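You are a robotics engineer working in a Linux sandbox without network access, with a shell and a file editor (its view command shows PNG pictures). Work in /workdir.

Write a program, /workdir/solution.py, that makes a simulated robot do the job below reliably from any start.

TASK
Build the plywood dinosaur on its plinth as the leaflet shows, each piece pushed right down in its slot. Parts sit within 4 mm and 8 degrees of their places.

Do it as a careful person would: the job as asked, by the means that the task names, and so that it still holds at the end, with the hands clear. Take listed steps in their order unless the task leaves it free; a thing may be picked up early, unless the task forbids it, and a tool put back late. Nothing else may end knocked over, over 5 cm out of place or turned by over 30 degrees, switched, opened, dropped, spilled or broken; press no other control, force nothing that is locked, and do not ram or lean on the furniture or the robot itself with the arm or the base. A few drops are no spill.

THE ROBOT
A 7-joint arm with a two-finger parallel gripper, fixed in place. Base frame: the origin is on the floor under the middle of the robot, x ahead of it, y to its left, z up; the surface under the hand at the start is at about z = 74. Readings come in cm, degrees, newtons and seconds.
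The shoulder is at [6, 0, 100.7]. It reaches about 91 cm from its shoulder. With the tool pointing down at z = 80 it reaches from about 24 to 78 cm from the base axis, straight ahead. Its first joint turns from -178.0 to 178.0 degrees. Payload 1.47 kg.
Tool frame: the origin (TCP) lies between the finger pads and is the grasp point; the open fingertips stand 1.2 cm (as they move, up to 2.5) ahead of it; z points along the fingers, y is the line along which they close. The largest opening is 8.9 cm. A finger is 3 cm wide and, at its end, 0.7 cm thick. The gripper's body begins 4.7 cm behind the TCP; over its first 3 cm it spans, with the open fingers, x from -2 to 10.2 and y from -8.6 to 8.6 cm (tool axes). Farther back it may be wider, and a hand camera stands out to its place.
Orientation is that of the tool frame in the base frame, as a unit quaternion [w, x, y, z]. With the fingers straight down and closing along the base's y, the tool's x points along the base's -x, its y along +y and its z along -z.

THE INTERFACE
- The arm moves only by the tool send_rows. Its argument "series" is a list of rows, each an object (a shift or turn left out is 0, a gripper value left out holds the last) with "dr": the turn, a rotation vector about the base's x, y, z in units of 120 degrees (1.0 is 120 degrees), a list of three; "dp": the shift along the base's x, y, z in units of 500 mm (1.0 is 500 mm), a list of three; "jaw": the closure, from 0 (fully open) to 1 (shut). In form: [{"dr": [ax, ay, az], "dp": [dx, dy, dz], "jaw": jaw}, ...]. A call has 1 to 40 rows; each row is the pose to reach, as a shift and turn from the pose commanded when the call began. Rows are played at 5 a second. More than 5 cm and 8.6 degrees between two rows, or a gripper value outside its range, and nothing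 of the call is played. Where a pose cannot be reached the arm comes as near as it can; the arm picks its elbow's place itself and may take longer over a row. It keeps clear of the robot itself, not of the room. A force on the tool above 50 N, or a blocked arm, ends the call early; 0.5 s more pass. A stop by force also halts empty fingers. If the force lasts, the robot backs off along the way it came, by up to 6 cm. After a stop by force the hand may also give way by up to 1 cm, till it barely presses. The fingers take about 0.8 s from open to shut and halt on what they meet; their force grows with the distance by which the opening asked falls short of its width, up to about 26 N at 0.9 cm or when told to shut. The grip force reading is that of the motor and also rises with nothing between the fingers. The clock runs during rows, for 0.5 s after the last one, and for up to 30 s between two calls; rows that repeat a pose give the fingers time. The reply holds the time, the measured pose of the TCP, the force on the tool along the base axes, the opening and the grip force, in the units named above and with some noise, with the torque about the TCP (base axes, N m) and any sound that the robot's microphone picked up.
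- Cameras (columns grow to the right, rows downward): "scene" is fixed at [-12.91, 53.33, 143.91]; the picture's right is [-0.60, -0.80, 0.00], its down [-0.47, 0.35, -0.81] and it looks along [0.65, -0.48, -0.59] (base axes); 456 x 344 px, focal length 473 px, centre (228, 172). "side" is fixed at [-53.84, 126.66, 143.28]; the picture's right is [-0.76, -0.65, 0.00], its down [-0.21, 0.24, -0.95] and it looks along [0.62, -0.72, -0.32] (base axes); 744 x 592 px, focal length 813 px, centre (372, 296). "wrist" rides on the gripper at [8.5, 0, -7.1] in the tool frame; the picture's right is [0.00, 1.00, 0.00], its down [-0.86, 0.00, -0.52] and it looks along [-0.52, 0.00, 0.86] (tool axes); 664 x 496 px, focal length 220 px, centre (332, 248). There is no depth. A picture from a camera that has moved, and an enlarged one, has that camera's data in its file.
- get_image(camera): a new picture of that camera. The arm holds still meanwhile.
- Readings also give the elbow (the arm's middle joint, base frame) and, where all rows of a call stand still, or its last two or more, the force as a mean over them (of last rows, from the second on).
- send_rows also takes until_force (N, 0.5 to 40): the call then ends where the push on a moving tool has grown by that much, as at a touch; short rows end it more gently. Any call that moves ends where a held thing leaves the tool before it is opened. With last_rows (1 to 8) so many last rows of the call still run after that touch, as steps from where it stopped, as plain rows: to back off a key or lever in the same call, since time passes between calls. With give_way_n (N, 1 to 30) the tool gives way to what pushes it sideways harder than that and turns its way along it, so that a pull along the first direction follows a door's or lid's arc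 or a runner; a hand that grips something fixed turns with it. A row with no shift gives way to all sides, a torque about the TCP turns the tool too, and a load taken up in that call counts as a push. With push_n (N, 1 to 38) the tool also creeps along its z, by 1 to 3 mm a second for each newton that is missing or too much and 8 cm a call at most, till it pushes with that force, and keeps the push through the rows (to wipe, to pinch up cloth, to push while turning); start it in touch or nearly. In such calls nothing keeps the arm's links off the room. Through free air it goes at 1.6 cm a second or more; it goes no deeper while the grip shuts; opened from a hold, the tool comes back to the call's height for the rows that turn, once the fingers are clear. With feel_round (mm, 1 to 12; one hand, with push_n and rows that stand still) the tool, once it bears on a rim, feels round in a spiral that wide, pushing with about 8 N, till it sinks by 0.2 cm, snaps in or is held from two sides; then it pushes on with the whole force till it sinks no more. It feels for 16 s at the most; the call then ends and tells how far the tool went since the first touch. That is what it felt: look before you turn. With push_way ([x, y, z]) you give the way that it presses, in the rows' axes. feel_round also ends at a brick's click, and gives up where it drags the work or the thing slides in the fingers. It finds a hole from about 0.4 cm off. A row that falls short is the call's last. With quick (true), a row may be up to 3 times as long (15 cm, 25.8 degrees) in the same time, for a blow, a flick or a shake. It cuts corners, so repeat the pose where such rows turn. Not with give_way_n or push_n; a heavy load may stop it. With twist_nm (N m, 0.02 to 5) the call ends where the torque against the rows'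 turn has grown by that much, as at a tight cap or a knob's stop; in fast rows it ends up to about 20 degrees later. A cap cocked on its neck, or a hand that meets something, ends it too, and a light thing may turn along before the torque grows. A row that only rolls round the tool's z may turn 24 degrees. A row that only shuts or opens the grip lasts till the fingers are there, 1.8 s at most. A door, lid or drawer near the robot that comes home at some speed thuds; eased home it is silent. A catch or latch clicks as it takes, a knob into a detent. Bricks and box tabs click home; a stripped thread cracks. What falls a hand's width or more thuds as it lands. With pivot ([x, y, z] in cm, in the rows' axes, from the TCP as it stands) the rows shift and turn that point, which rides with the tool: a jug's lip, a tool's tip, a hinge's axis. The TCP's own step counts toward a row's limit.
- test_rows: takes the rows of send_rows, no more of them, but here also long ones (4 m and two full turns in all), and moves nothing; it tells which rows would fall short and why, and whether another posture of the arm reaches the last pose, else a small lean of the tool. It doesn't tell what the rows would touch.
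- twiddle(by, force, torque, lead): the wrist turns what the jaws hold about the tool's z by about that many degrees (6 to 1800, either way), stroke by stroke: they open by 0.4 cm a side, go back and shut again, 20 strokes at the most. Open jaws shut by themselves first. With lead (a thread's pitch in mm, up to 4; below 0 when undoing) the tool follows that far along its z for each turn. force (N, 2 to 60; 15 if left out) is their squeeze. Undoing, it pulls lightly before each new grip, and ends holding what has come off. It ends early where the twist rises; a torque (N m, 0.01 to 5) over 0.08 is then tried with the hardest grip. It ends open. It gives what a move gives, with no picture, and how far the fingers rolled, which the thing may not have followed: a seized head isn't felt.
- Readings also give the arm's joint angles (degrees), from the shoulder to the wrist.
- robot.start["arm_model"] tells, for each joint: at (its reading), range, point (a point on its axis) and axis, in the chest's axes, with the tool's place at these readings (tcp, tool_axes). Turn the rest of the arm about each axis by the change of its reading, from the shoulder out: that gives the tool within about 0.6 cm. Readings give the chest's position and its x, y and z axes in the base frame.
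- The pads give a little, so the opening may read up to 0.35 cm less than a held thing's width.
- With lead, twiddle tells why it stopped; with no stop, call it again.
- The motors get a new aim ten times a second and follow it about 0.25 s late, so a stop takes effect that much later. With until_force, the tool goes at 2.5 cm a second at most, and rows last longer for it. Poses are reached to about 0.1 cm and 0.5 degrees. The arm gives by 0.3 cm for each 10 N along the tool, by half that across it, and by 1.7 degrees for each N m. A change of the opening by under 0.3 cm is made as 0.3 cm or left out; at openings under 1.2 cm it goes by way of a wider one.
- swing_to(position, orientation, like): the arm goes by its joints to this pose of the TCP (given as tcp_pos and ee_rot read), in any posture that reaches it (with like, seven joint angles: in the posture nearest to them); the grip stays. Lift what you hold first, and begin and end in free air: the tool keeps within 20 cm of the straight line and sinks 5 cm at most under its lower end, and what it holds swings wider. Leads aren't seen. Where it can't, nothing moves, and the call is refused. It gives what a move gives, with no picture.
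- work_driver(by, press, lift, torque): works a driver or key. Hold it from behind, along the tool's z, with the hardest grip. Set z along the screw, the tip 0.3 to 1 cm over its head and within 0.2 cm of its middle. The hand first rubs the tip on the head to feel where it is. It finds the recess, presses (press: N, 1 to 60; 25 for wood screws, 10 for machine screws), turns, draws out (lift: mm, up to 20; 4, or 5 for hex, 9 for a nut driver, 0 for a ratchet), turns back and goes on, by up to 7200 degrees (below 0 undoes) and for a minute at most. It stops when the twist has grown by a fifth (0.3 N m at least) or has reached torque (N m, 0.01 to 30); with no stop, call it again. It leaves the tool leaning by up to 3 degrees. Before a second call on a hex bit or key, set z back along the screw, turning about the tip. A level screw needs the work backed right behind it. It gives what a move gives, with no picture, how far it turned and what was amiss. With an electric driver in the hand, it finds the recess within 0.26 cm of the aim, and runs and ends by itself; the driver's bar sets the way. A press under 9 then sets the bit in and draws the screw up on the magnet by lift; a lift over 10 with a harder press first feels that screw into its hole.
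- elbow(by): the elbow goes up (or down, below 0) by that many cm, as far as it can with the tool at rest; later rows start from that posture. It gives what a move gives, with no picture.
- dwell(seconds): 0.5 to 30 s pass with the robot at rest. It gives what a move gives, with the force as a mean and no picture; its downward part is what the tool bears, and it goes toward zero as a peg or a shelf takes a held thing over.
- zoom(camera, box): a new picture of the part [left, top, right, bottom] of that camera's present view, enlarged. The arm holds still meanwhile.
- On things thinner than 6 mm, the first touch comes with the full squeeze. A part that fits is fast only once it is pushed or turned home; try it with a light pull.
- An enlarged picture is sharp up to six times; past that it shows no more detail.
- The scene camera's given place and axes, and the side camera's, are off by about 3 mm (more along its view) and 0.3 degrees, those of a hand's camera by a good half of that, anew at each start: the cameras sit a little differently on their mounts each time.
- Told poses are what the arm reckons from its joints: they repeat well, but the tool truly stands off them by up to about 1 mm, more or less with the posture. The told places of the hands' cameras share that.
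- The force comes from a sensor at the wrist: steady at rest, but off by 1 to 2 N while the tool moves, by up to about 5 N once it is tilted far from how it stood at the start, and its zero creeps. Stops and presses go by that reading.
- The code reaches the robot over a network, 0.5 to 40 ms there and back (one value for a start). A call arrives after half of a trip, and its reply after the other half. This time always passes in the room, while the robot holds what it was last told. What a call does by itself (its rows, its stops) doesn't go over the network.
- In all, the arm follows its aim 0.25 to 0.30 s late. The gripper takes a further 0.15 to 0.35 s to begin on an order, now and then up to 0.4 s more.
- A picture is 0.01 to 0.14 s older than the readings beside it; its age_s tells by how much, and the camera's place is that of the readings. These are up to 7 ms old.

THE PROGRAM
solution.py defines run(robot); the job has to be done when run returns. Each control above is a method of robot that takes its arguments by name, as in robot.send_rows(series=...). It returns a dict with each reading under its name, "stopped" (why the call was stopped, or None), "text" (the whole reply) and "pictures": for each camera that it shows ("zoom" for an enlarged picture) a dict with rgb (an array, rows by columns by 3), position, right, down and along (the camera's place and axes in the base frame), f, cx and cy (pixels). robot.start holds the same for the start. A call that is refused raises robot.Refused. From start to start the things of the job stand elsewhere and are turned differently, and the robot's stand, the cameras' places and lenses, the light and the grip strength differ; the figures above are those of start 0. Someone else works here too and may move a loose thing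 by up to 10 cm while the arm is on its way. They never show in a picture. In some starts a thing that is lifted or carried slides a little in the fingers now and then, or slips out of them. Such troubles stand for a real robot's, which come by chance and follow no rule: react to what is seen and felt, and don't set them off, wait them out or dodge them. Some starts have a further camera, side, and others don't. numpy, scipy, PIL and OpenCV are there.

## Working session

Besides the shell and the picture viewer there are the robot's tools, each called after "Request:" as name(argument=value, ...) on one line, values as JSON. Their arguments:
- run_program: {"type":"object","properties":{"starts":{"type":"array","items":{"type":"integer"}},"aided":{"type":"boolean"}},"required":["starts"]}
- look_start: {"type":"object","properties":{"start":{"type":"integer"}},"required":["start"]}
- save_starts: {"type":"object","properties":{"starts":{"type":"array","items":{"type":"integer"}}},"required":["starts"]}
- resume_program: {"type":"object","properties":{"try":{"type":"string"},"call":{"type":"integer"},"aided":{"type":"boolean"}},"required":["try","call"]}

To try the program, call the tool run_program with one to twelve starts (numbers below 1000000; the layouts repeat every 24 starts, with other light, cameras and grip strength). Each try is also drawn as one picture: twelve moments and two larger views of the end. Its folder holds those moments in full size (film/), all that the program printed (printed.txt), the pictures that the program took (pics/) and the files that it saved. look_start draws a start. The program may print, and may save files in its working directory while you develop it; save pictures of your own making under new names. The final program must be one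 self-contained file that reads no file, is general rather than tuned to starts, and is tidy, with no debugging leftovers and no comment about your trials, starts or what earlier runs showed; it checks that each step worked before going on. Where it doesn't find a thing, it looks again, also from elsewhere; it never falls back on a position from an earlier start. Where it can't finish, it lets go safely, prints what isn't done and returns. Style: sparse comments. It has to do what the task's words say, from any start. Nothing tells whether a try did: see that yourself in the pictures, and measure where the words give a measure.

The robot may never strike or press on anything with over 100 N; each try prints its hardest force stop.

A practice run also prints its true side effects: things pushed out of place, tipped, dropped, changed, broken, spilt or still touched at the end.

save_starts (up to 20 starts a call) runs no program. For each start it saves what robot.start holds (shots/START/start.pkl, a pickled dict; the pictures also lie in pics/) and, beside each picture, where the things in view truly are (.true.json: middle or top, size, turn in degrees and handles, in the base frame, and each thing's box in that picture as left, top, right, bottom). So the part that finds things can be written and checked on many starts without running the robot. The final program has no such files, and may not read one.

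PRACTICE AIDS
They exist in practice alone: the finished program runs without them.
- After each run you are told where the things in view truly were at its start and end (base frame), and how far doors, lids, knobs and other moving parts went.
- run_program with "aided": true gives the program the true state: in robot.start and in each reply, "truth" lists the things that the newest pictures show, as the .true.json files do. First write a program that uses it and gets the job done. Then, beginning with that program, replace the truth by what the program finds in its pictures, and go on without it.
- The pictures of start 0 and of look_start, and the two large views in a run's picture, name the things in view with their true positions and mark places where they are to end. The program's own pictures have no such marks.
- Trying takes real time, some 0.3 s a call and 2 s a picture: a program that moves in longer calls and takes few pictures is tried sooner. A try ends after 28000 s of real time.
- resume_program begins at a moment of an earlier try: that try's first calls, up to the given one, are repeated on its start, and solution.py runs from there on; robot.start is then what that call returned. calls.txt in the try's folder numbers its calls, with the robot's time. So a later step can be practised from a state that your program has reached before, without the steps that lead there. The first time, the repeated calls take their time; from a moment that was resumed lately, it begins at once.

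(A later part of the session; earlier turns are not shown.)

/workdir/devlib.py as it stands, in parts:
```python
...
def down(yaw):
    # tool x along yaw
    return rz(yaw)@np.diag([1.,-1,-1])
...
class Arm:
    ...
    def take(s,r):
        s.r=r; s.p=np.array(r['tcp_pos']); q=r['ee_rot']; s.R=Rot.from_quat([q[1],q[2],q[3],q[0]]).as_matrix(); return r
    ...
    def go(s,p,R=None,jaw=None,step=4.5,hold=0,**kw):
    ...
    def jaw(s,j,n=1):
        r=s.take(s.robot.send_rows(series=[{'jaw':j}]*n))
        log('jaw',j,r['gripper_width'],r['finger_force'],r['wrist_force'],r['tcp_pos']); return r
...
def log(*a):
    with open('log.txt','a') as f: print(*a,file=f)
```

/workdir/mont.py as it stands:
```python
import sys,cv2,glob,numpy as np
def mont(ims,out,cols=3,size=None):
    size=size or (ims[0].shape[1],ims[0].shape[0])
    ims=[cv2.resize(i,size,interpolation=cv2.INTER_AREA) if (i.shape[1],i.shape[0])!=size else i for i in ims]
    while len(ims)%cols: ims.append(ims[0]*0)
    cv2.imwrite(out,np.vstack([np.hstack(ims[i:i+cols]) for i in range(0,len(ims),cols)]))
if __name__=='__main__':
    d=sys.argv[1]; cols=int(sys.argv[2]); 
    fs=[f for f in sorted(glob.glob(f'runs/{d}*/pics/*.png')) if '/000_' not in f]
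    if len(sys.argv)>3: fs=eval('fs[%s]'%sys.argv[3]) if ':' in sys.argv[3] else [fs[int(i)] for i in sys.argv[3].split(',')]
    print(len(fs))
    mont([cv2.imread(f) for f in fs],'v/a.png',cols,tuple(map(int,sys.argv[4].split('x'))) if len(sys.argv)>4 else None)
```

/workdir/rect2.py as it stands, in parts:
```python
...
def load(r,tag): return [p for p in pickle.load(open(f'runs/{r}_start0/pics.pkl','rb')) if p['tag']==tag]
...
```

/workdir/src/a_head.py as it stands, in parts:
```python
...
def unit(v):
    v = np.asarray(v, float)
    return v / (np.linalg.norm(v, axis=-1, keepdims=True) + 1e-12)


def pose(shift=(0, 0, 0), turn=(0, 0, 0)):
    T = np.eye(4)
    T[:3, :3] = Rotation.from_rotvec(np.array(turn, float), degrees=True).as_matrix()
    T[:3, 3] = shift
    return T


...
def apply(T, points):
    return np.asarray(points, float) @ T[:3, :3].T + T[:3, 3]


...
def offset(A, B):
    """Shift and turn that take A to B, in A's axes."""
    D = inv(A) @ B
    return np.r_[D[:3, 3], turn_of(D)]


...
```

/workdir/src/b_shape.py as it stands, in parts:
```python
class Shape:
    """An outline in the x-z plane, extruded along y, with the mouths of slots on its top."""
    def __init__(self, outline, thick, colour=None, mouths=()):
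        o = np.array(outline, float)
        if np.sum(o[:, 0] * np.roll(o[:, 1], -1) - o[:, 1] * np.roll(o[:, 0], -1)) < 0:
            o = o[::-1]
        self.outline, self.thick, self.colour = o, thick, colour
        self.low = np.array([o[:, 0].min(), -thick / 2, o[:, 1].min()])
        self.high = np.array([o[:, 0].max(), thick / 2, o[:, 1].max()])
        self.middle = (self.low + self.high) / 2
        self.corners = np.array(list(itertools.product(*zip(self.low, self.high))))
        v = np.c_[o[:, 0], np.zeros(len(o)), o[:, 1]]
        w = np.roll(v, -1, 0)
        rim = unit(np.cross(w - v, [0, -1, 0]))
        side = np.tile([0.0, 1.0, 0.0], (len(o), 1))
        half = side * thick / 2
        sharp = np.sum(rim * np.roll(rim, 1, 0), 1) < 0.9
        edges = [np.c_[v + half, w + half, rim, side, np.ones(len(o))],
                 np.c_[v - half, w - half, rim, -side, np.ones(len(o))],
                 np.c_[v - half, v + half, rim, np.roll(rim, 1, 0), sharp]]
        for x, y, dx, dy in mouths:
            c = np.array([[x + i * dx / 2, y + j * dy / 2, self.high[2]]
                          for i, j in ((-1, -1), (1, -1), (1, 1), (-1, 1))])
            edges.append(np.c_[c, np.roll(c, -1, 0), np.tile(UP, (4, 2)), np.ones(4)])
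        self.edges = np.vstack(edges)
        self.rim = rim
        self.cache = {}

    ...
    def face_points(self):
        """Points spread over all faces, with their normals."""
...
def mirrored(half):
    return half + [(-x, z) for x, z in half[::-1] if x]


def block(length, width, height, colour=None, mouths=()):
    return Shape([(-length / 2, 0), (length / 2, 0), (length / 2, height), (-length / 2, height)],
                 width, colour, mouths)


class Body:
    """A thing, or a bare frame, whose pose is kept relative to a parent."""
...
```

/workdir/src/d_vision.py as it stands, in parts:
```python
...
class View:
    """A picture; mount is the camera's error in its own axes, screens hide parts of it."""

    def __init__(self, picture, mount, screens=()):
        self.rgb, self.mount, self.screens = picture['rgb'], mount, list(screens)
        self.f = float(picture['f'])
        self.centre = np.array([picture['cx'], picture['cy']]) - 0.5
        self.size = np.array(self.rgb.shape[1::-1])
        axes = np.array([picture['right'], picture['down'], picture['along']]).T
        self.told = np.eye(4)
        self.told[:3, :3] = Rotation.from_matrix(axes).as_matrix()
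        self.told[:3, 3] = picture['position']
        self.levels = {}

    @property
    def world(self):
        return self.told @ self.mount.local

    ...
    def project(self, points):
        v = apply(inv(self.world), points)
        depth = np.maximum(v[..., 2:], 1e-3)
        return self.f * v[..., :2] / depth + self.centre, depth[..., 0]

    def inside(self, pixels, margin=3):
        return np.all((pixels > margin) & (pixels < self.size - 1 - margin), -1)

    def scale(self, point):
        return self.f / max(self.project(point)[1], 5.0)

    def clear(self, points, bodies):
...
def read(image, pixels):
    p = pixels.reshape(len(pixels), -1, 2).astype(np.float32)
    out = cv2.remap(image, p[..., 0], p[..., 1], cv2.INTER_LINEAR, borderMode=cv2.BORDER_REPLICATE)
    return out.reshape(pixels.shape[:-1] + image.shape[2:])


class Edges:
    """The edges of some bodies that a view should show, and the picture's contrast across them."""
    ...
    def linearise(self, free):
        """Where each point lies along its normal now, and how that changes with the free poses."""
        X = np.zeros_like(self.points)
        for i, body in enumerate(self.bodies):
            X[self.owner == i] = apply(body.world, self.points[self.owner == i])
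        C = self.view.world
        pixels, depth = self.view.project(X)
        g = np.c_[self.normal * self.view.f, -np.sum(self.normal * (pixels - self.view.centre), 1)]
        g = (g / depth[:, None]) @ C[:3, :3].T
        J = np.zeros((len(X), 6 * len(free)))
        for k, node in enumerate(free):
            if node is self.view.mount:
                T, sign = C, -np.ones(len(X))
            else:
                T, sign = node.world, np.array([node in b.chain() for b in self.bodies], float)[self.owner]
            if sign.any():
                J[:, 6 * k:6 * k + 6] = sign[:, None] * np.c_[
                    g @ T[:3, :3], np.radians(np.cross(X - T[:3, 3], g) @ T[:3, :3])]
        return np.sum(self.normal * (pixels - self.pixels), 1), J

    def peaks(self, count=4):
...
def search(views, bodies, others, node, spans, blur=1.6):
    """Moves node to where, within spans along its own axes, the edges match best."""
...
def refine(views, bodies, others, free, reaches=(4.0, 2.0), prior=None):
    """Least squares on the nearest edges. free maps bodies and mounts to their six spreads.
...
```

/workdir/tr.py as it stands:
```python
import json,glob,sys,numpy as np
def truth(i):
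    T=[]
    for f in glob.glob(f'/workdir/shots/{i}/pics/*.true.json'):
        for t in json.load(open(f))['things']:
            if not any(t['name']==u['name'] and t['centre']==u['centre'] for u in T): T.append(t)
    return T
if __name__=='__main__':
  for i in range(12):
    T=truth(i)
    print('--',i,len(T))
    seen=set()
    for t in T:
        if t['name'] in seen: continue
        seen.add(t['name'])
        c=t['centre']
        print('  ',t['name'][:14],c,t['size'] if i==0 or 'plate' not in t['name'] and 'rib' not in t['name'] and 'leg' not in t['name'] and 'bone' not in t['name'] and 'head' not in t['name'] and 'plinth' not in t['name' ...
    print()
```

View /workdir/v/a.png

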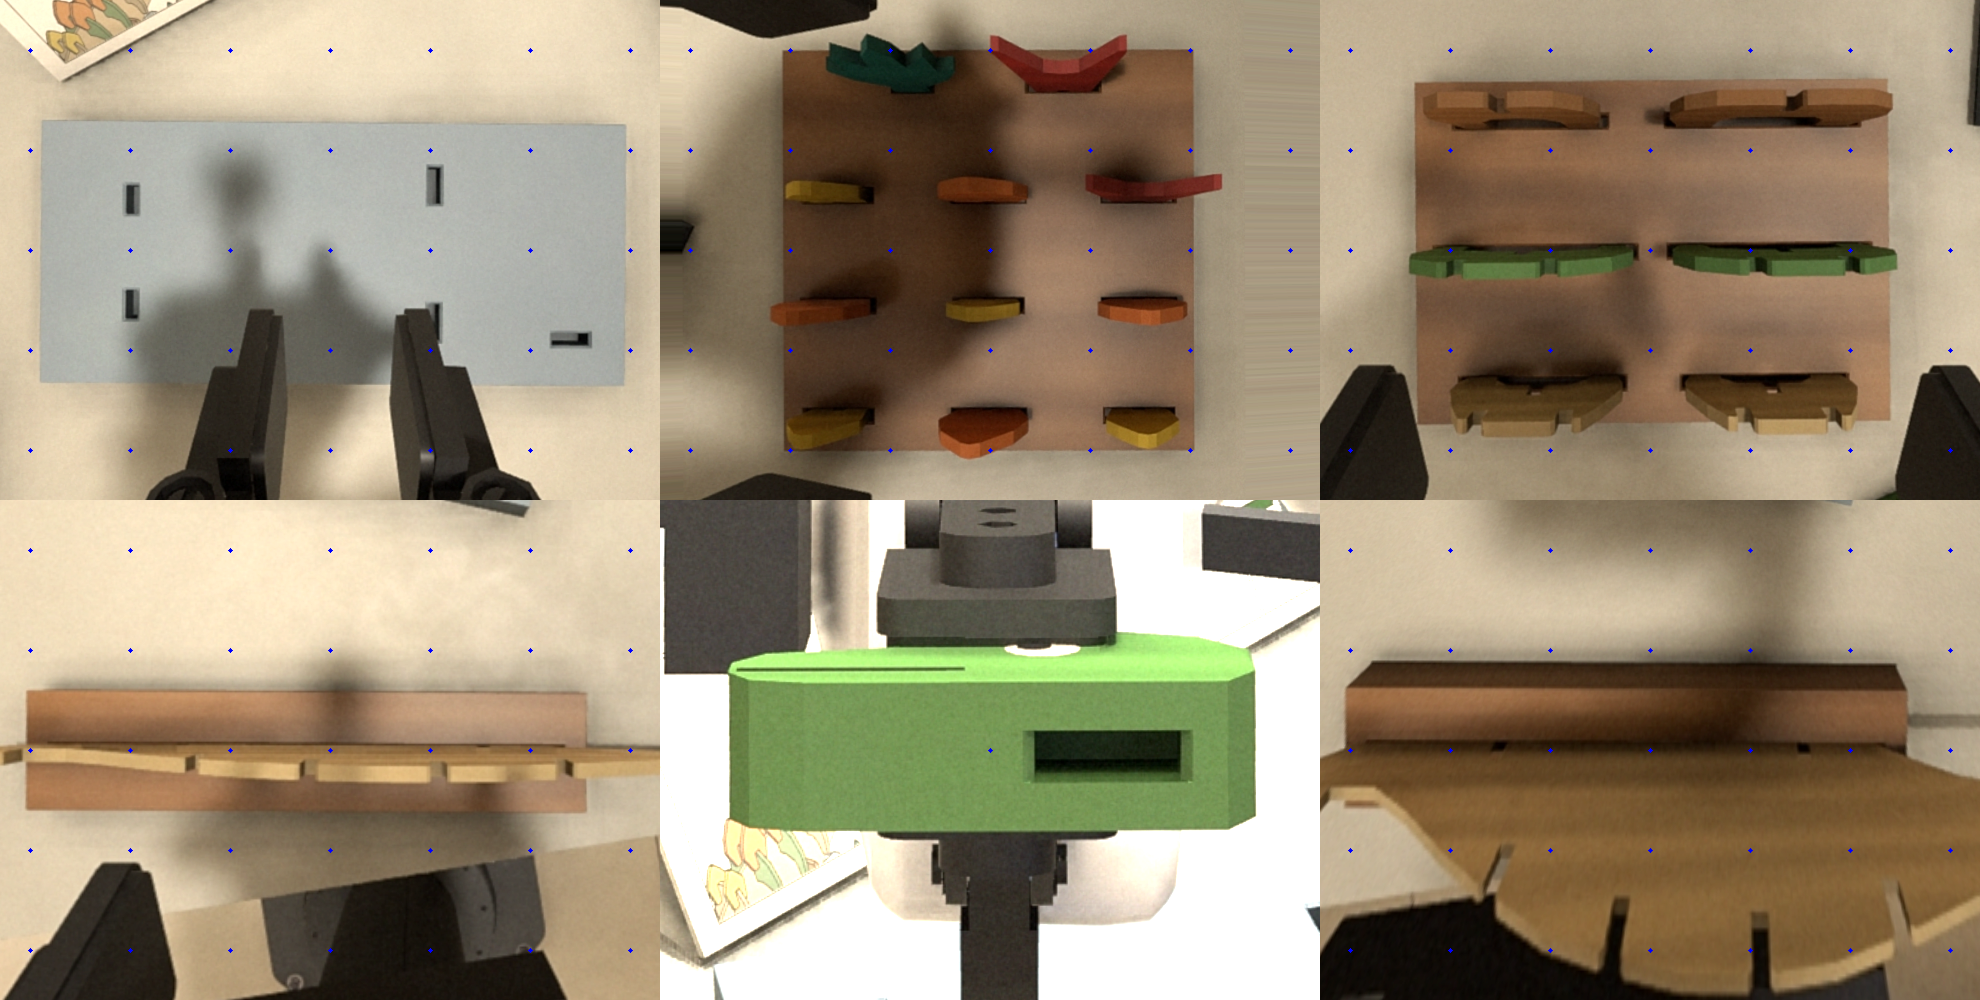

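```bash
cd /workdir; cat > src/c_kit.py <<'EOF'
# ---------------------------------------------------------------- the kit

PLY = 0.6


def notch(depth, z=0.0):
    return [(0, z + depth), (0.32, z + depth), (0.32, z + 0.14), (0.46, z)]


def leg(inner, outer, arch, shoulder):
    return Shape(mirrored([
        (0, 4.7), (arch, 4.5), (inner - 0.1, 3.4), (inner, 0.1), (inner + 0.1, 0), (outer - 0.1, 0),
        (outer, 0.1), (outer, 1.8), (outer + 0.4, 4.2), (outer + 0.4, 5), (outer - 0.1, 6.8), (shoulder, 8),
        (1.2, 8.1), (0.47, 7.97), (0.32, 7.8), (0.32, 6.4), (0, 6.4)]), PLY, 'leg')


def rib_top(z):
    return [(2.5, z - 0.4), (2.26, z - 0.32), (2.12, z - 0.44), (2.12, z - 1.3), (1.48, z - 1.3),
            (1.48, z - 0.23), (1.3, z), (0, z)]


SHAPES = {
    'narrow leg': leg(1.9, 3.3, 1.1, 2.2),
    'wide leg': leg(2.5, 4.3, 1.7, 3.0),
    'fern': Shape(mirrored([
        (0, 0), (0.8, 0), (0.9, 0.1), (0.9, 1.6), (2.2, 2.6), (2.8, 3.8), (2.8, 4.1), (2, 3.9), (1.9, 5.7),
        (0.8, 4.4), (0.6, 5.7), (0, 6.6)]), PLY, 'teal'),
    'backbone': Shape([
        (-15.9, 4.5), (-15.8, 4.6), (-14.2, 4.6), (-14.1, 4.5), (-14.1, 3.1), (-12, 3.1), (-10, 4.1),
        (-7.5, 5.6), (-5.46, 6.64), (-5.32, 6.57), (-5.32, 5.3), (-4.68, 5.3), (-4.68, 6.9), (-4.54, 7.1),
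        (-2.5, 8), (-0.46, 8.48), (-0.32, 8.4), (-0.32, 7), (0.32, 7), (0.32, 8.56), (0.46, 8.7), (2.5, 9),
        (4.54, 9), (4.68, 8.86), (4.68, 7.4), (5.32, 7.4), (5.32, 8.82), (5.46, 8.95), (7.5, 8.7),
        (9.54, 8.12), (9.68, 7.96), (9.68, 6.4), (10.32, 6.4), (10.32, 7.75), (10.46, 7.85), (13.5, 6.8),
        (16.54, 6.12), (16.68, 5.94), (16.68, 5), (17.32, 5), (17.32, 5.78), (17.46, 5.9), (20.74, 5.82),
        (20.88, 5.67), (20.88, 4.8), (21.52, 4.8), (21.52, 5.64), (21.66, 5.78), (24.7, 5.5), (24.7, 5),
        (21.7, 3.6), (18, 3.1), (14.5, 2.4), (11.7, 1.2), (9.7, 0), (7.96, 0), (7.82, 0.14), (7.82, 1.4),
        (7.18, 1.4), (7.18, 0.14), (7.04, 0), (-7.04, 0), (-7.18, 0.14), (-7.18, 1.4), (-7.82, 1.4),
        (-7.82, 0.14), (-7.96, 0), (-8.7, 0), (-11, 0.6), (-14.7, 1), (-15.9, 1.8)], PLY, 'birch'),
    'head': Shape([
        (-4.8, 0.7), (-4.5, 0.2), (-3.8, 0), (1.5, 0), (1.9, 0.7), (1.9, 2.1), (1.3, 3), (0.2, 3.4),
        (-1.2, 3.2), (-2.76, 2.32), (-4.4, 1.9), (-4.8, 1.3)], 1.84, 'green'),
    'small rib': Shape(mirrored(notch(1.4, 2.4) + [
        (1.5, 2.4), (2.2, 1.6), (2.5, 0), (3.4, 0), (4, 2.2), (4, 3), (3.2, 5.2)] + rib_top(7)), PLY, 'birch'),
    'large rib': Shape(mirrored(notch(1.4, 3.8) + [
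        (1.5, 3.8), (3.1, 3), (3.4, 0), (4.3, 0), (4.9, 3.6), (4.9, 4.4), (4.1, 6.6)] + rib_top(8.4)),
        PLY, 'green'),
    'yellow plate': Shape(mirrored(notch(1) + [
        (1.2, 0), (1.7, 2.2), (1.7, 2.5), (1.25, 3.25), (0.4, 4.3), (0, 4.5)]), PLY, 'yellow'),
    'orange plate': Shape(mirrored(notch(1) + [
        (1.2, 0), (2.1, 2.2), (2.1, 2.5), (1.6, 3.95), (0.4, 5.4), (0, 5.6)]), PLY, 'orange'),
    'tail spikes': Shape(mirrored(notch(1) + [
        (1.2, 0), (2.7, 6.05), (2.7, 6.4), (2.4, 6.3), (0.8, 3.7), (0, 3.5)]), PLY, 'red'),
    'plinth': block(29, 13, 2, 'blue', [
        (x, y, dx + rim, dy + rim) for rim in (0.04, 0.3) for x, y, dx, dy in (
            (-10, 2.6, PLY, 1.4), (-10, -2.6, PLY, 1.4), (5, 3.4, PLY, 1.8), (5, -3.4, PLY, 1.8),
            (11.8, -4.3, 1.8, PLY))]),
    'rib rack': block(23.5, 17, 2, 'rack'),
    'plate rack': block(20.5, 20, 2, 'rack'),
    'backbone rack': block(28, 6, 2, 'rack'),
}

# What each rack holds: kind, x, y and the height of its foot.
STOCK = {
    'rib rack': [('narrow leg', -5.75, 6.5, 0.8), ('wide leg', 5.75, 6.5, 0.8),
                 ('large rib', -5.75, 0, 0.8), ('large rib', 5.75, 0, 0.8),
                 ('small rib', -5.5, -6.5, 0.8), ('small rib', 5.5, -6.5, 0.8)],
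    'plate rack': [('yellow plate', -7.5, -8.25, 0.9), ('orange plate', 0, -8.25, 0.9),
                   ('yellow plate', 7.5, -8.25, 0.9), ('orange plate', -7.5, -2.75, 0.9),
                   ('yellow plate', 0, -2.75, 0.9), ('orange plate', 7.5, -2.75, 0.9),
                   ('yellow plate', -7.5, 2.75, 0.9), ('orange plate', 0, 2.75, 0.9),
                   ('tail spikes', 7.5, 2.75, 0.9), ('fern', -3.75, 8.25, 0.9), ('tail spikes', 3.75, 8.25, 0.9)],
    'backbone rack': [('backbone', 1.1, 0, 0.9)],
}


def finger_tip(width):
    return np.sqrt(5.5 ** 2 - (width / 2 - 0.9) ** 2) - 3.0


def hand_screens(T, width):
    """Fingers and palm, a little oversize, as shapes that hide things from a camera."""
    w, tip = width / 2 + 0.02, finger_tip(width)
    pad = Shape([(w, tip + 0.1), (w + 0.8, tip + 0.1), (w + 0.8, tip - 3.9), (w, tip - 3.9)], 3.4)
    link = Shape([(w + 0.5, tip - 0.6), (w + 1.5, tip - 0.6), (w + 1.5, tip - 3), (w + 2.4, tip - 3.5),
                  (w + 5.6, -5), (w + 5.6, -9), (w, -9), (w, tip - 3.5)], 2.6)
    palm = Shape([(-2.2, -4.6), (2.2, -4.6), (3.6, -10), (4, -22), (-6, -22), (-6, -8), (-2.8, -8)], 11)
    return [(palm, T)] + [(s, T @ at(yaw=a)) for s in (pad, link) for a in (90, -90)]


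EOF
cat > dev.py <<'EOF'
import glob,pickle,sys
exec(''.join(open(f).read() for f in sorted(glob.glob('/workdir/src/*.py'))))
from mont import mont
np.set_printoptions(precision=2,suppress=True,linewidth=200)
def overlay(v,bodies,others=None,gain=None,k=1,screens=False):
    g=gain or 170/np.quantile(v.rgb,.9)
    im=cv2.resize(np.clip(v.rgb[:,:,::-1]*g,0,255).astype('u1'),None,fx=k,fy=k,interpolation=cv2.INTER_CUBIC)
    e=Edges(v,bodies,others or bodies,3)
    if len(e.points):
        pl,st=e.peaks(); ok=((np.abs(pl)<1.3)&(st>0)).any(1)
        for p,o in zip(e.pixels,ok): cv2.circle(im,tuple(np.round(((p+.5)*k-.5)*8).astype(int)),6,(0,255,0) if o else (255,0,255),-1,cv2.LINE_AA,3)
    if screens:
        for s,T in v.screens:
            for r in s.edges:
                p,d=v.project(apply(T,[r[:3],r[3:6]]))
                if d.min()>.5: cv2.line(im,*[tuple((q*k).astype(int)) for q in p],(255,255,0),1)
    return im
def tool(p):
    T=np.eye(4);T[:3,:3]=p['R'];T[:3,3]=p['tcp'];return T
def racked(name,T):
    r=Body(name,SHAPES[name],None,T)
    return [r]+[Body(k,SHAPES[k],r,at(x,y,z)) for k,x,y,z in STOCK.get(name,[])]
EOF
cat > t1.py <<'EOF'
from dev import *
import time
P=pickle.load(open('runs/005_start0/pics.pkl','rb')); P7=[p for p in pickle.load(open('runs/007_start0/pics.pkl','rb')) if p['tag']=='plinth']
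m=Body('m')
G={'prack':racked('plate rack',at(53.6,-35.5,74,-86)),'rrack':racked('rib rack',at(51.35,30.5,74,-108)),'bone':racked('backbone rack',at(30.5,-7.4,74,-99)@at(-5.5)),'head':racked('head',at(34.3,21.7,74,-84)@at(1.45)),'plinth':racked('plinth',at(53.1,-3.6,74,-111))}
V={k:[View(p,m,hand_screens(tool(p),p['w'])) for p in P+P7 if p['tag']==k] for k in G}
B=sum(G.values(),[]); t=time.time()
for k in G: search(V[k],G[k],G[k],G[k][0],[1,1,0,0,0,3])
print(time.time()-t)
free={G[k][0]:[1,1,1,.01,.01,3] for k in G}; free[m]=[.2]*6
print([np.round(q,2) for q in refine(sum(V.values(),[]),B,B,free,(6,3,2)).values()],time.time()-t)
print('mount',offset(np.eye(4),m.local))
for k in G: print(k,offset(np.eye(4),G[k][0].local))
out=[overlay(V[k][i],G[k],screens=k=='plinth') for k,i in (('prack',1),('rrack',2),('bone',0),('head',0),('plinth',0),('plinth',4))]
mont(out,'v/a.png',3)
for k in G:
    r=refine(V[k],G[k],G[k],{b:[.3,.3,.3,.01,.01,.01] for b in G[k]})
    for b in G[k]: print(b.name,b.local[:3,3],np.round(r[b],2))
EOF
python3 t1.py
```

```text
1.248978853225708
[array([   0.51, 1380.  ]), array([  0.82, 301.  ]), array([  0.89, 389.  ]), array([  0.8, 342. ]), array([  0.79, 294.  ]), array([  0.8, 297. ]), array([  0.81, 448.  ]), array([  0.85, 195.  ]), array([  0.78, 342.  ]), array([  0.81, 688.  ]), array([  0.84, 578.  ]), array([  0.88, 529.  ]), array([   0.83, 1464.  ]), array([  0.3, 707. ]), array([  0.44, 769.  ]), array([   0.74, 1032.  ]), array([  0.74, 842.  ]), array([  0.71, 905.  ]), array([  0.64, 993.  ]), array([  0.6, 634. ]), array([  0.83, 852.  ]), array([   0.36, 2402.  ]), array([   0.58, 5265.  ])] 2.759899139404297
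mount [-0.09 -0.1   0.15  0.07 -0.02  0.04]
prack [ 53.68 -35.52  74.09  -0.    -0.   -85.89]
rrack [  51.51   30.48   74.09   -0.01    0.01 -107.63]
bone [ 31.45  -1.98  74.08   0.    -0.   -99.33]
head [ 34.46  20.36  74.    -0.     0.   -84.06]
plinth [  53.09   -3.61   74.04   -0.      0.   -111.4 ]
plate rack [ 53.69 -35.52  73.87] [   0.94 1066.  ]
yellow plate [-7.5  -8.24  1.11] [  0.83 299.  ]
orange plate [-0.02 -8.25  1.11] [  0.89 408.  ]
yellow plate [ 7.49 -8.25  1.11] [  0.81 374.  ]
orange plate [-7.48 -2.76  1.12] [  0.85 282.  ]
yellow plate [ 0.   -2.75  1.12] [  0.79 329.  ]
orange plate [ 7.5  -2.76  1.14] [  0.8 486. ]
yellow plate [-7.47  2.75  1.11] [  0.85 204.  ]
orange plate [0.01 2.74 1.14] [  0.77 366.  ]
tail spikes [7.5  2.72 1.15] [  0.81 711.  ]
fern [-3.75  8.23  1.12] [  0.84 585.  ]
tail spikes [3.74 8.25 1.12] [  0.85 545.  ]
rib rack [51.49 30.47 74.06] [   0.91 1217.  ]
narrow leg [-6.    6.5   0.83] [  0.74 710.  ]
wide leg [5.49 6.49 0.85] [  0.84 772.  ]
large rib [-5.8   0.02  0.83] [   0.74 1032.  ]
large rib [ 5.77 -0.01  0.88] [  0.85 845.  ]
small rib [-5.5  -6.49  0.87] [  0.8 908. ]
small rib [ 5.48 -6.49  0.88] [  0.78 823.  ]
backbone rack [31.51 -1.91 74.1 ] [  0.7 381. ]
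backbone [ 1.19 -0.06  0.88] [  0.82 851.  ]
head [34.48 20.31 74.02] [   0.38 2001.  ]
plinth [53.1  -3.62 74.05] [   0.57 3927.  ]
```

View /workdir/v/a.png

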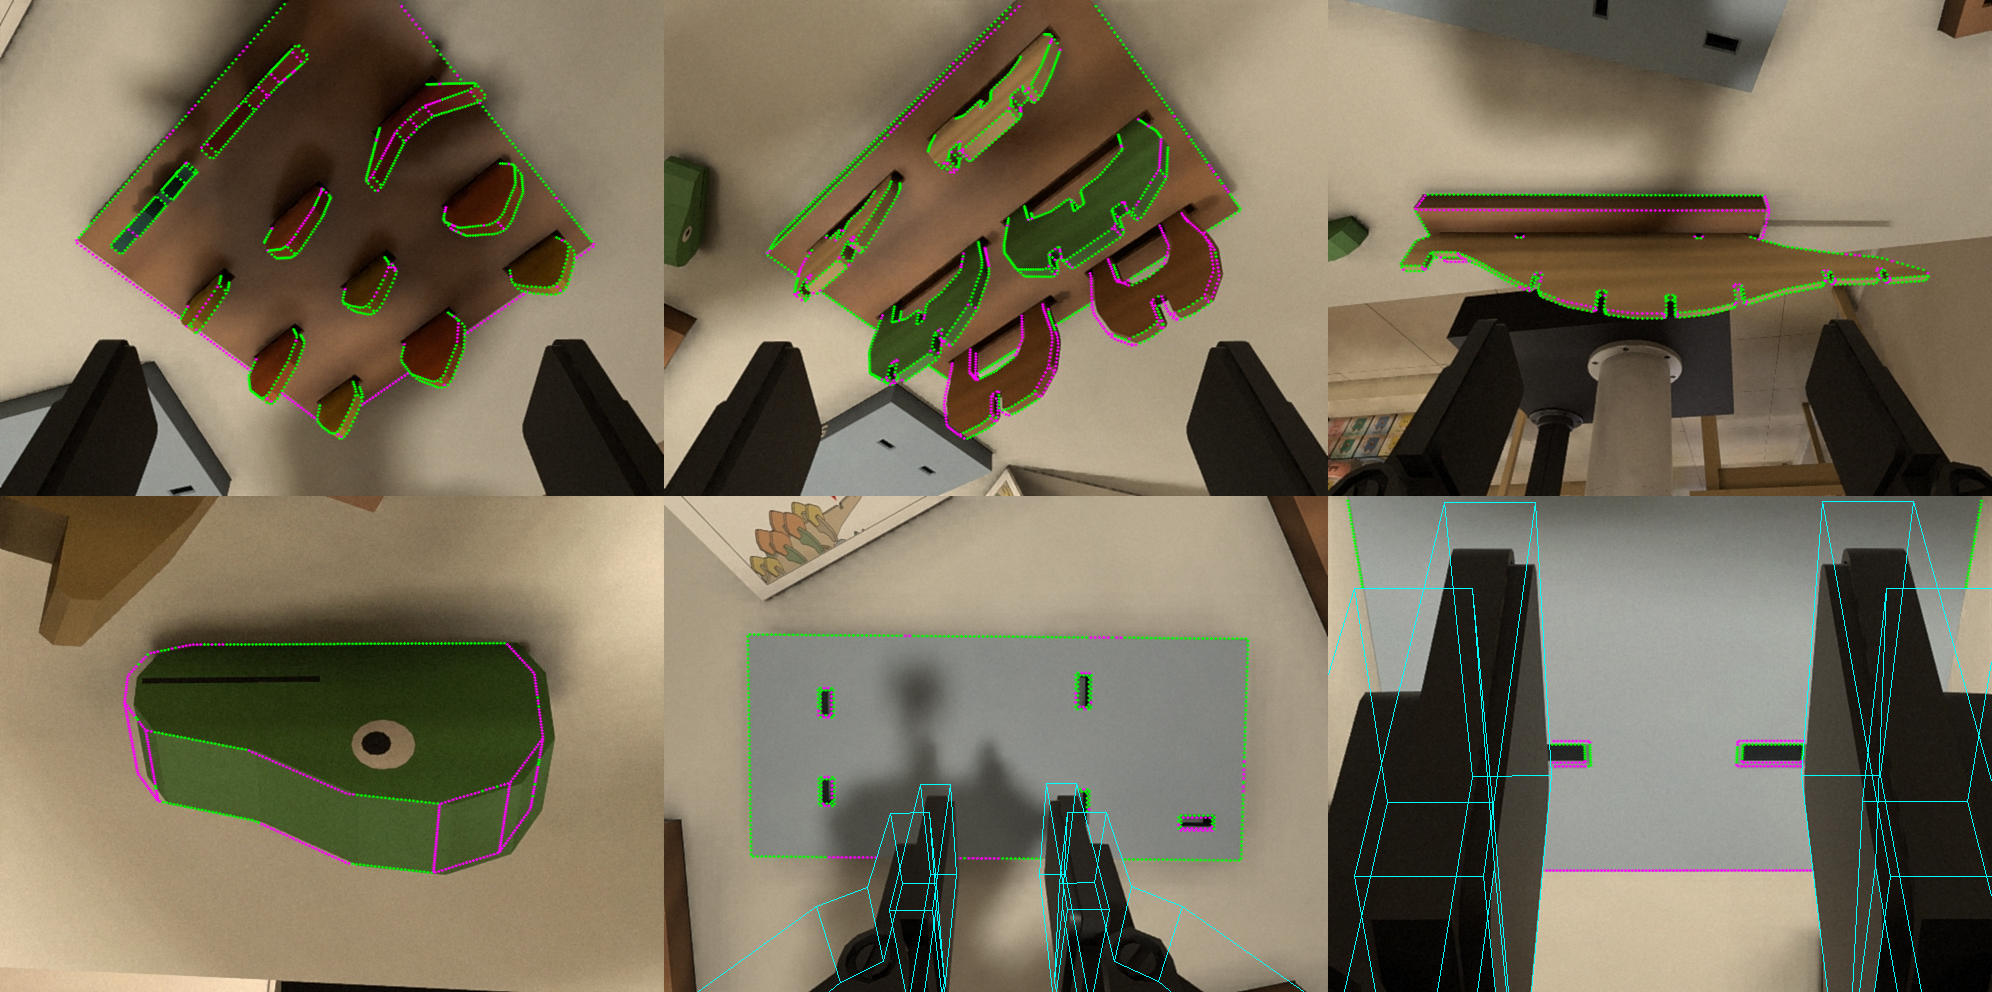

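```bash
cd /workdir; python3 - <<'EOF'
s=open('src/d_vision.py').read()
s=s.replace('''        self.levels = {}

''','''        self.slack = Body('slack')
        self.levels = {}

''',1)
s=s.replace("return self.told @ self.mount.local","return self.told @ self.mount.local @ self.slack.local")
s=s.replace("if node is self.view.mount:","if node in (self.view.mount, self.view.slack):")
s=s.replace('"""A picture; mount is the camera\'s error in its own axes, screens hide parts of it."""','"""A picture. mount and slack are the errors of the camera\'s told pose, lasting and for this picture."""')
open('src/d_vision.py','w').write(s)
s=open('src/c_kit.py').read()
s=s.replace("('narrow leg', -5.75, 6.5, 0.8), ('wide leg', 5.75, 6.5, 0.8)","('narrow leg', -6, 6.5, 0.8), ('wide leg', 5.5, 6.5, 0.8)")
s=s.replace("('backbone', 1.1, 0, 0.9)","('backbone', 1.2, 0, 0.9)")
open('src/c_kit.py','w').write(s)
EOF
cat > t1.py <<'EOF'
from dev import *
P=pickle.load(open('runs/005_start0/pics.pkl','rb')); P7=[p for p in pickle.load(open('runs/007_start0/pics.pkl','rb')) if p['tag']=='plinth']
m=Body('m',None,None,pose((-.09,-.1,.15),(.07,-.02,.04)))
G={'prack':racked('plate rack',at(53.68,-35.52,74.09,-85.9)),'rrack':racked('rib rack',at(51.5,30.48,74.09,-107.63)),'bone':racked('backbone rack',at(31.45,-1.98,74.08,-99.33)),'head':racked('head',at(34.48,20.26,74.05,-84)),'plinth':racked('plinth',at(53.1,-3.6,74.05,-111.4))}
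V={k:[View(p,m,hand_screens(tool(p),p['w'])) for p in P+P7 if p['tag']==k] for k in G}
for i in range(len(V['plinth'])): V['plinth'][i].slack=V['plinth'][i//3*3].slack
for k in G:
    for v in V[k]: search([v],G[k],G[k],v.slack,[.2,.2,0,0,0,0])
B=sum(G.values(),[]); VV=sum(V.values(),[])
free={G[k][0]:[1,1,1,.01,.01,3] for k in G}; free[m]=[.2]*6
for v in VV: free[v.slack]=[.05]*3+[.03]*3
refine(VV,B,B,free,(6,3,2),{v.slack:np.eye(4) for v in VV})
print('mount',offset(np.eye(4),m.local))
for k in G: print(k,offset(np.eye(4),G[k][0].local),[ (v.world[:3,:3]@v.slack.local[:3,3]) for v in V[k]])
# block sizes
for k in ('prack','rrack','bone','plinth'):
    r=G[k][0]; s=r.shape; lo,hi=s.low.copy(),s.high.copy()
    for it in range(4):
        A=[];b=[]
        for v in V[k]:
            e=Edges(v,[r],G[k],7 if it<2 else 3); pl,st=e.peaks(); now,J=e.linearise([r])
            w=st/(1+(pl/(4 if it<2 else 1))**2)**2; pk=np.arange(len(now)),w.argmax(1); w=np.sqrt(w[pk])
            q=e.points; rows=np.c_[J[:,:3]*(np.abs(q-r.shape.low)<1e-6),J[:,:3]*(np.abs(q-r.shape.high)<1e-6)]
            A.append(rows*w[:,None]); b.append(pl[pk]*w)
        A=np.vstack(A); d=np.linalg.solve(A.T@A+np.eye(6)*10,A.T@np.concatenate(b)); lo+=d[:3]; hi+=d[3:]
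        r.shape=Shape([(lo[0],lo[2]),(hi[0],lo[2]),(hi[0],hi[2]),(lo[0],hi[2])],hi[1]-lo[1]); lo[1],hi[1]=r.shape.low[1],r.shape.high[1]
    print(k,lo,hi,d)
    if k=='plinth': r.shape=s
    else:
        refine(V[k],G[k][1:],G[k],{b:[.3,.3,.3,.01,.01,.01] for b in G[k][1:]}); print([b.local[:3,3] for b in G[k][1:]])
r=G['plinth'][0]
for rim in (.04,.2,.25,.3,.35):
  o=[]
  for x,y,dx,dy in ((-10, 2.6, PLY, 1.4), (-10, -2.6, PLY, 1.4), (5, 3.4, PLY, 1.8), (5, -3.4, PLY, 1.8),(11.8, -4.3, 1.8, PLY)):
    s=block(1,1,2,None,[(0,0,dx+rim,dy+rim)]); s.edges=s.edges[-4:]
    b=Body('s',s,r,at(x,y,-.13*(rim<.1))); q=refine(V['plinth'],[b],[],{b:[.2,.2,.001,0,0,0]}); o.append(np.r_[b.local[:2,3],q[b][0]])
  print(rim,*o)
out=[overlay(V[k][i],G[k]) for k,i in (('head',0),('plinth',1),('plinth',2))]
mont(out,'v/a.png',3)
EOF
python3 t1.py
```

```text
mount [-0.18 -0.21  0.23 -0.03  0.12  0.03]
prack [ 53.72 -35.54  73.99  -0.     0.   -85.88] [array([-0.01,  0.  ,  0.01]), array([ 0.02, -0.02,  0.01]), array([-0.  , -0.01,  0.02]), array([ 0.01, -0.  , -0.  ])]
rrack [  51.49   30.47   74.     -0.      0.   -107.55] [array([-0.  ,  0.01,  0.03]), array([0.01, 0.01, 0.04]), array([ 0.02, -0.  ,  0.01]), array([-0.03,  0.01, -0.01])]
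bone [ 31.5   -1.92  74.03  -0.    -0.   -99.3 ] [array([ 0.01, -0.03,  0.01]), array([-0.  , -0.02,  0.04])]
head [ 34.58  20.26  74.02  -0.     0.   -83.61] [array([0.02, 0.02, 0.  ]), array([ 0.02, -0.01, -0.01]), array([-0.  , -0.04, -0.05]), array([-0.01,  0.1 , -0.1 ])]
plinth [  53.13   -3.61   73.97   -0.      0.   -111.43] [array([-0.03,  0.01, -0.  ]), array([-0.03,  0.01, -0.  ]), array([-0.03,  0.01, -0.  ]), array([ 0.01, -0.01, -0.02]), array([ 0.01, -0.01, -0.02]), array([ 0.01, -0.01, -0.02]), array([-0.02, -0.01,  0.01]), array([-0.02, -0.01,  0.01]), array([-0.02, -0.01,  0.01])]
prack [-10.25 -10.01  -0.03] [10.26 10.01  1.8 ] [ 0. -0. -0. -0. -0.  0.]
[array([-7.49, -8.25,  0.91]), array([ 0.  , -8.25,  0.9 ]), array([ 7.5 , -8.25,  0.9 ]), array([-7.5 , -2.75,  0.9 ]), array([ 0.  , -2.75,  0.9 ]), array([ 7.5 , -2.75,  0.91]), array([-7.49,  2.75,  0.9 ]), array([0.  , 2.75, 0.9 ]), array([7.5 , 2.75, 0.91]), array([-3.75,  8.26,  0.89]), array([3.75, 8.26, 0.89])]
rrack [-11.74  -8.49  -0.04] [11.74  8.49  1.99] [ 0. -0.  0. -0. -0.  0.]
[array([-5.99,  6.5 ,  0.8 ]), array([5.51, 6.5 , 0.8 ]), array([-5.79,  0.01,  0.8 ]), array([5.8 , 0.01, 0.8 ]), array([-5.5 , -6.5 ,  0.81]), array([ 5.5, -6.5,  0.8])]
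bone [-14.03  -3.03   0.09] [13.86  3.03  1.85] [ 0.    0.03  0.   -0.    0.03  0.  ]
[array([ 1.2, -0. ,  0.9])]
plinth [-14.5   -6.5   -0.28] [14.5  6.5  2. ] [ 0.    0.    0.01  0.    0.   -0.  ]
0.04 [-10.01   2.61   0.9 ] [-10.01  -2.6    0.87] [5.   3.41 0.94] [ 5.   -3.39  0.97] [11.79 -4.29  0.37]
0.2 [-9.98  2.65  0.53] [-9.97 -2.55  0.51] [5.04 3.36 0.65] [ 5.05 -3.45  0.62] [11.78 -4.25  0.62]
0.25 [-10.03   2.58   0.62] [-10.03  -2.58   0.63] [5.01 3.39 0.72] [ 5.02 -3.41  0.53] [11.82 -4.28  0.46]
0.3 [-10.02   2.61   0.79] [-10.02  -2.6    0.74] [5.   3.41 0.81] [ 5.   -3.39  0.7 ] [11.82 -4.3   0.47]
0.35 [-9.98  2.63  0.51] [-9.98 -2.62  0.46] [4.97 3.43 0.52] [ 4.97 -3.42  0.48] [11.82 -4.33  0.44]
```

View /workdir/v/a.png

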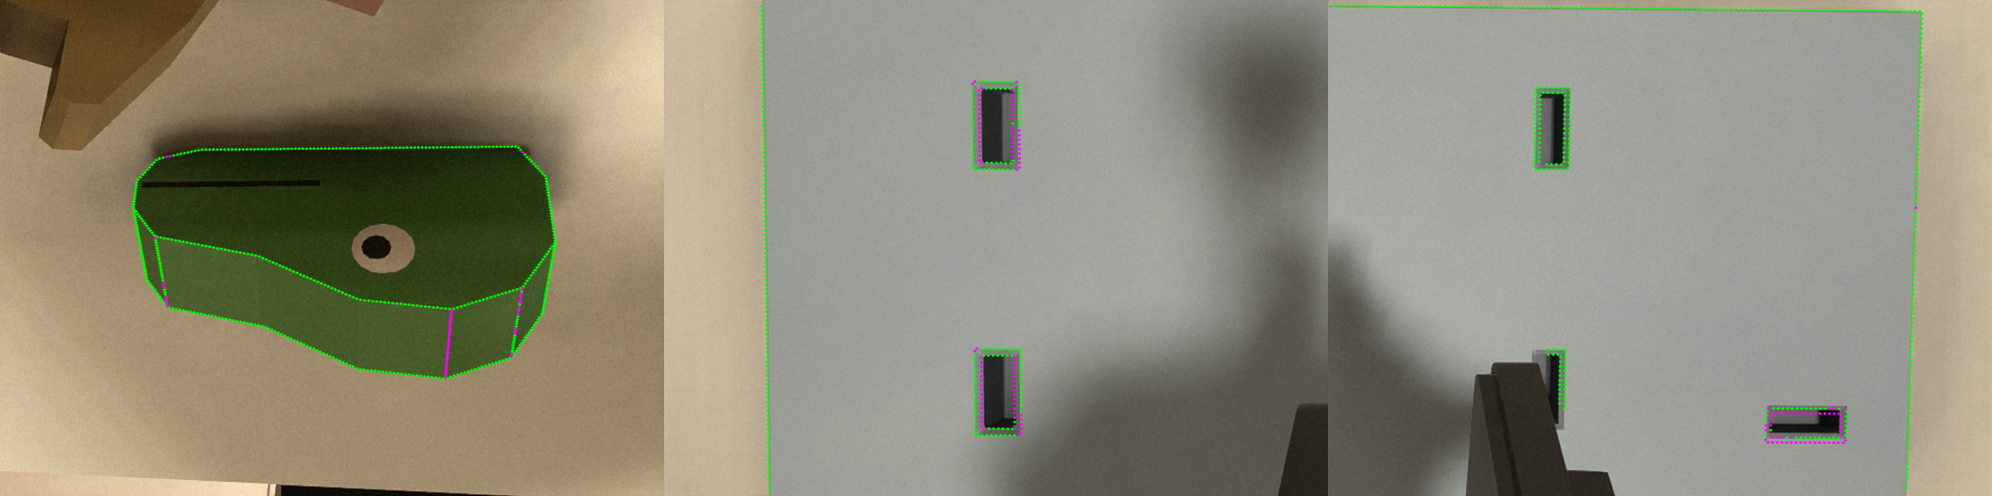

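```bash
cd /workdir; python3 - <<'EOF'
s=open('src/c_kit.py').read()
s=s.replace('''        (x, y, dx + rim, dy + rim) for rim in (0.04, 0.3) for x, y, dx, dy in (
            (-10, 2.6, PLY, 1.4), (-10, -2.6, PLY, 1.4), (5, 3.4, PLY, 1.8), (5, -3.4, PLY, 1.8),
            (11.8, -4.3, 1.8, PLY))]),''','''        (-10, 2.6, PLY, 1.4), (-10, -2.6, PLY, 1.4), (5, 3.4, PLY, 1.8), (5, -3.4, PLY, 1.8),
        (11.8, -4.2, 1.8, PLY)]),''')
s=s.replace("block(20.5, 20, 2,","block(20.5, 20, 1.8,").replace("block(28, 6, 2,","block(28, 6, 1.8,")
s=s.replace("('large rib', -5.75, 0, 0.8), ('large rib', 5.75, 0, 0.8)","('large rib', -5.8, 0, 0.8), ('large rib', 5.8, 0, 0.8)")
open('src/c_kit.py','w').write(s)
s=open('src/b_shape.py').read()
a=s.index("        for x, y, dx, dy in mouths:"); b=s.index("        self.rim = rim")
s=s[:a]+'''        for (x, y, dx, dy), (extra, deep) in itertools.product(mouths, ((0.32, 0), (0.04, 0.14))):
            c = np.array([[x + i * (dx + extra) / 2, y + j * (dy + extra) / 2, self.high[2] - deep]
                          for i, j in ((-1, -1), (1, -1), (1, 1), (-1, 1))])
            edges.append(np.c_[c, np.roll(c, -1, 0), np.tile(3 * UP, (4, 2)), np.ones(4)])
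        self.edges = np.vstack(edges)
'''+s[b:]
s=s.replace('''    return Shape([(-length / 2, 0), (length / 2, 0), (length / 2, height), (-length / 2, height)],
                 width, colour, mouths)''','''    """A box on the table; its lowest edges are lost in shadow and left out."""
    shape = Shape([(-length / 2, 0), (length / 2, 0), (length / 2, height), (-length / 2, height)],
                  width, colour, mouths)
    shape.edges = shape.edges[np.maximum(shape.edges[:, 2], shape.edges[:, 5]) > 0]
    return shape''')
open('src/b_shape.py','w').write(s)
EOF
cat >> dev.py <<'EOF'
from tr import truth as _truth
def true_groups(T):
    g={}
    by=lambda n:[t for t in T if t['name'].startswith(n)]
    t=by('dinosaur')[0]; g['plinth']=at(*t['centre'][:2],74,t['yaw'])
    t=by('head')[0]; g['head']=at(*t['centre'][:2],74,t['yaw'])@at(1.45)
    t=by('backbone')[0]; g['backbone rack']=at(*t['centre'][:2],74,t['yaw'])@at(-5.6)
    t=by('large'); g['rib rack']=at(*np.mean([u['centre'][:2] for u in t],0),74,t[0]['yaw'])
    t=by('orange'); g['plate rack']=at(*np.mean([u['centre'][:2] for u in t],0),74,t[0]['yaw'])@at(0,2.75)
    return g
def start_views(i):
    s=pickle.load(open(f'/workdir/shots/{i}/start.pkl','rb')); q=s['ee_rot']
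    T=np.eye(4); T[:3,:3]=Rotation.from_quat(q[1:]+q[:1]).as_matrix(); T[:3,3]=s['tcp_pos']
    return {k:View(p,Body(k),hand_screens(T,s['gripper_width'])) for k,p in s['pictures'].items()}
EOF
cat > t2.py <<'EOF'
from dev import *
import matplotlib; matplotlib.use('Agg'); import matplotlib.pyplot as plt
fig,ax=plt.subplots(1,2,figsize=(18,8)); col=dict(blue='b',rack='saddlebrown',leg='k',birch='tan',green='g',teal='c',yellow='gold',orange='orange',red='r')
D={}
for i in range(12):
    B=sum([racked(k,T) for k,T in true_groups(_truth(i)).items()],[])
    for cam,v in start_views(i).items():
        search([v],B,B,v.slack,[0,0,0,.7,.7,0])
        im=cv2.GaussianBlur(v.rgb.astype('f4'),(0,0),.7)+4
        ch=np.dstack([np.log(im[...,0]/im[...,1]),np.log(im[...,2]/im[...,1]),np.log(im[...,1])])
        c=B[0].world[:3,3]; g=np.array([[c[0]+x,c[1]+y,74] for x in range(-25,26,2) for y in range(-25,26,2)],float)
        px=v.project(g)[0]; ok=v.inside(px)&v.clear(g+[0,0,.1],B); w=np.median(read(ch,px[ok][:,None])[:,0],0)
        if cam=='wrist': print(i,w,end=' ')
        for b in B:
            f=b.shape.face_points(); X=apply(b.world,f[:,:3]); n=f[:,3:]@b.world[:3,:3].T
            px=v.project(X)[0]; ok=v.inside(px)&(np.sum(n*unit(v.world[:3,3]-X),1)>.3)&v.clear(X+.03*n,B)
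            if ok.sum()>10 and v.scale(b.middle)>3.5:
                m=np.median(read(ch,px[ok][:,None])[:,0],0)-w; D.setdefault(b.shape.colour,[]).append(m)
print()
for k,d in D.items():
    d=np.array(d); ax[0].scatter(d[:,0],d[:,1],c=col[k],s=8); ax[1].scatter(d[:,0],d[:,2],c=col[k],s=8); print(k,np.median(d,0),d.std(0))
ax[0].grid();ax[1].grid();plt.tight_layout();plt.savefig('v/a.png',dpi=80)
EOF
python3 t2.py
```

```text
Traceback (most recent call last):
  File "/workdir/t2.py", line 2, in <module>
    import matplotlib; matplotlib.use('Agg'); import matplotlib.pyplot as plt
    ^^^^^^^^^^^^^^^^^
ModuleNotFoundError: No module named 'matplotlib'
```

```bash
cd /workdir; python3 - <<'EOF'
s=open('t2.py').read()
s=s.replace("import matplotlib; matplotlib.use('Agg'); import matplotlib.pyplot as plt\n","").replace("fig,ax=plt.subplots(1,2,figsize=(18,8)); ","")
i=s.index("for k,d in D.items():")
s=s[:i]+'''for k,d in D.items():
    d=np.array(d); print(k,len(d),np.median(d,0),d.std(0),np.quantile(d,.02,0),np.quantile(d,.98,0))
'''
open('t2.py','w').write(s)
EOF
python3 t2.py
```

```text
Traceback (most recent call last):
  File "/workdir/t2.py", line 5, in <module>
    B=sum([racked(k,T) for k,T in true_groups(_truth(i)).items()],[])
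                                              ^^^^^^
NameError: name '_truth' is not defined
```

```bash
cd /workdir; sed -i 's/_truth/truth/g' dev.py t2.py; sed -i 's/import truth as truth/import truth/' dev.py; python3 t2.py
```

```text
0 [ 0.08 -0.16  4.75] 1 [ 0.05 -0.14  5.17] 2 [ 0.1  -0.17  5.31] 3 [ 0.1  -0.15  5.15] 4 [ 0.09 -0.15  5.22] 5 [ 0.04 -0.13  5.08] 6 [ 0.1  -0.16  5.26] 7 [ 0.06 -0.14  5.28] 8 [ 0.07 -0.12  5.25] 9 [ 0.09 -0.14  5.19] 10 [ 0.1  -0.15  5.34] 11 [ 0.1  -0.2   5.25] 
blue 31 [-0.09  0.12 -0.12] [0.   0.   0.02] [-0.1   0.11 -0.14] [-0.09  0.12 -0.07]
green 95 [-0.31 -0.46 -0.68] [0.05 0.07 0.13] [-0.35 -0.56 -1.03] [-0.11 -0.32 -0.38]
rack 92 [ 0.26 -0.25 -0.76] [0.03 0.05 0.18] [ 0.16 -0.28 -1.25] [ 0.28 -0.1  -0.46]
birch 93 [ 0.15 -0.24 -0.46] [0.03 0.04 0.17] [ 0.1  -0.33 -0.9 ] [ 0.22 -0.17 -0.11]
leg 63 [ 0.35 -0.42 -0.93] [0.03 0.06 0.1 ] [ 0.26 -0.46 -1.21] [ 0.38 -0.24 -0.79]
yellow 100 [ 0.22 -0.87 -0.67] [0.04 0.18 0.17] [ 0.15 -1.03 -1.03] [ 0.29 -0.44 -0.38]
orange 96 [ 0.6  -0.62 -1.05] [0.08 0.13 0.15] [ 0.37 -0.79 -1.42] [ 0.67 -0.33 -0.77]
red 47 [ 0.7  -0.09 -1.46] [0.18 0.05 0.24] [ 0.2  -0.2  -1.75] [ 0.9  -0.   -0.78]
teal 28 [-0.56 -0.02 -0.98] [0.16 0.03 0.1 ] [-0.63 -0.09 -1.19] [-0.14  0.02 -0.73]
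```

```bash
cd /workdir
cat > main.py <<'EOF'
def run(robot):
    a=Arm(robot)
    a.go([44,12,90],down(20)); a.take(robot.dwell(seconds=1))
    p0=a.p.copy(); R0=a.R.copy(); c=np.zeros(3)
    def st(t): print(t,np.round(a.p-p0-c,2),np.round(Rot.from_matrix(a.R@R0.T).as_rotvec(degrees=True),2),a.r['wrist_force'],a.r['clock'])
    for d,h in (([0,0,-3],0),([0,0,0],0),([.05,0,0],0),([0,.1,0],0),([-.1,0,0],2),([0,0,-1],0),([0,0,-1],2),([0,0,4],0),([4,0,0],0),([0,4,0],0),([-4,0,0],2),([0,-4,0],2)):
        a.take(robot.send_rows(series=[{'dp':list(np.array(d)/50)}]*(1+h))); c=c+d; st(str(d))
    a.jaw(1,2)
    a.go([42,12,78],a.R,hold=2); a.go([42,12,75],a.R,step=.3,until_force=5); print(a.r['text'][:600])
    a.take(robot.send_rows(series=[{'dp':[0,0,0]}]*3)); print(a.p,a.r['wrist_force'])
    a.go(a.p-[0,0,1.2],a.R,step=.2,until_force=20); print(a.p,a.r['wrist_force'],a.r['stopped'])
    a.take(robot.send_rows(series=[{'dp':[0,0,0]}]*3,push_n=20)); print(a.p,a.r['wrist_force'],a.r['stopped'],a.r['clock'],a.r['text'][:200])
    a.take(robot.send_rows(series=[{'dp':[0,0,0]}]*3)); print(a.p,a.r['wrist_force'])
    a.take(robot.send_rows(series=[{'dp':[0,0,.04]}]*3)); print(a.p,a.r['wrist_force'])
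    a.go([45,0,104],down(0))
    for x in (76,78,79,80):
        r=robot.test_rows(series=[{'dp':list((np.array([x,0,85])-a.p)/50)}]); print(x,r['text'][:300])
    print(list(r))
EOF
cat devlib.py main.py > solution.py
```

```text
(no output)
```

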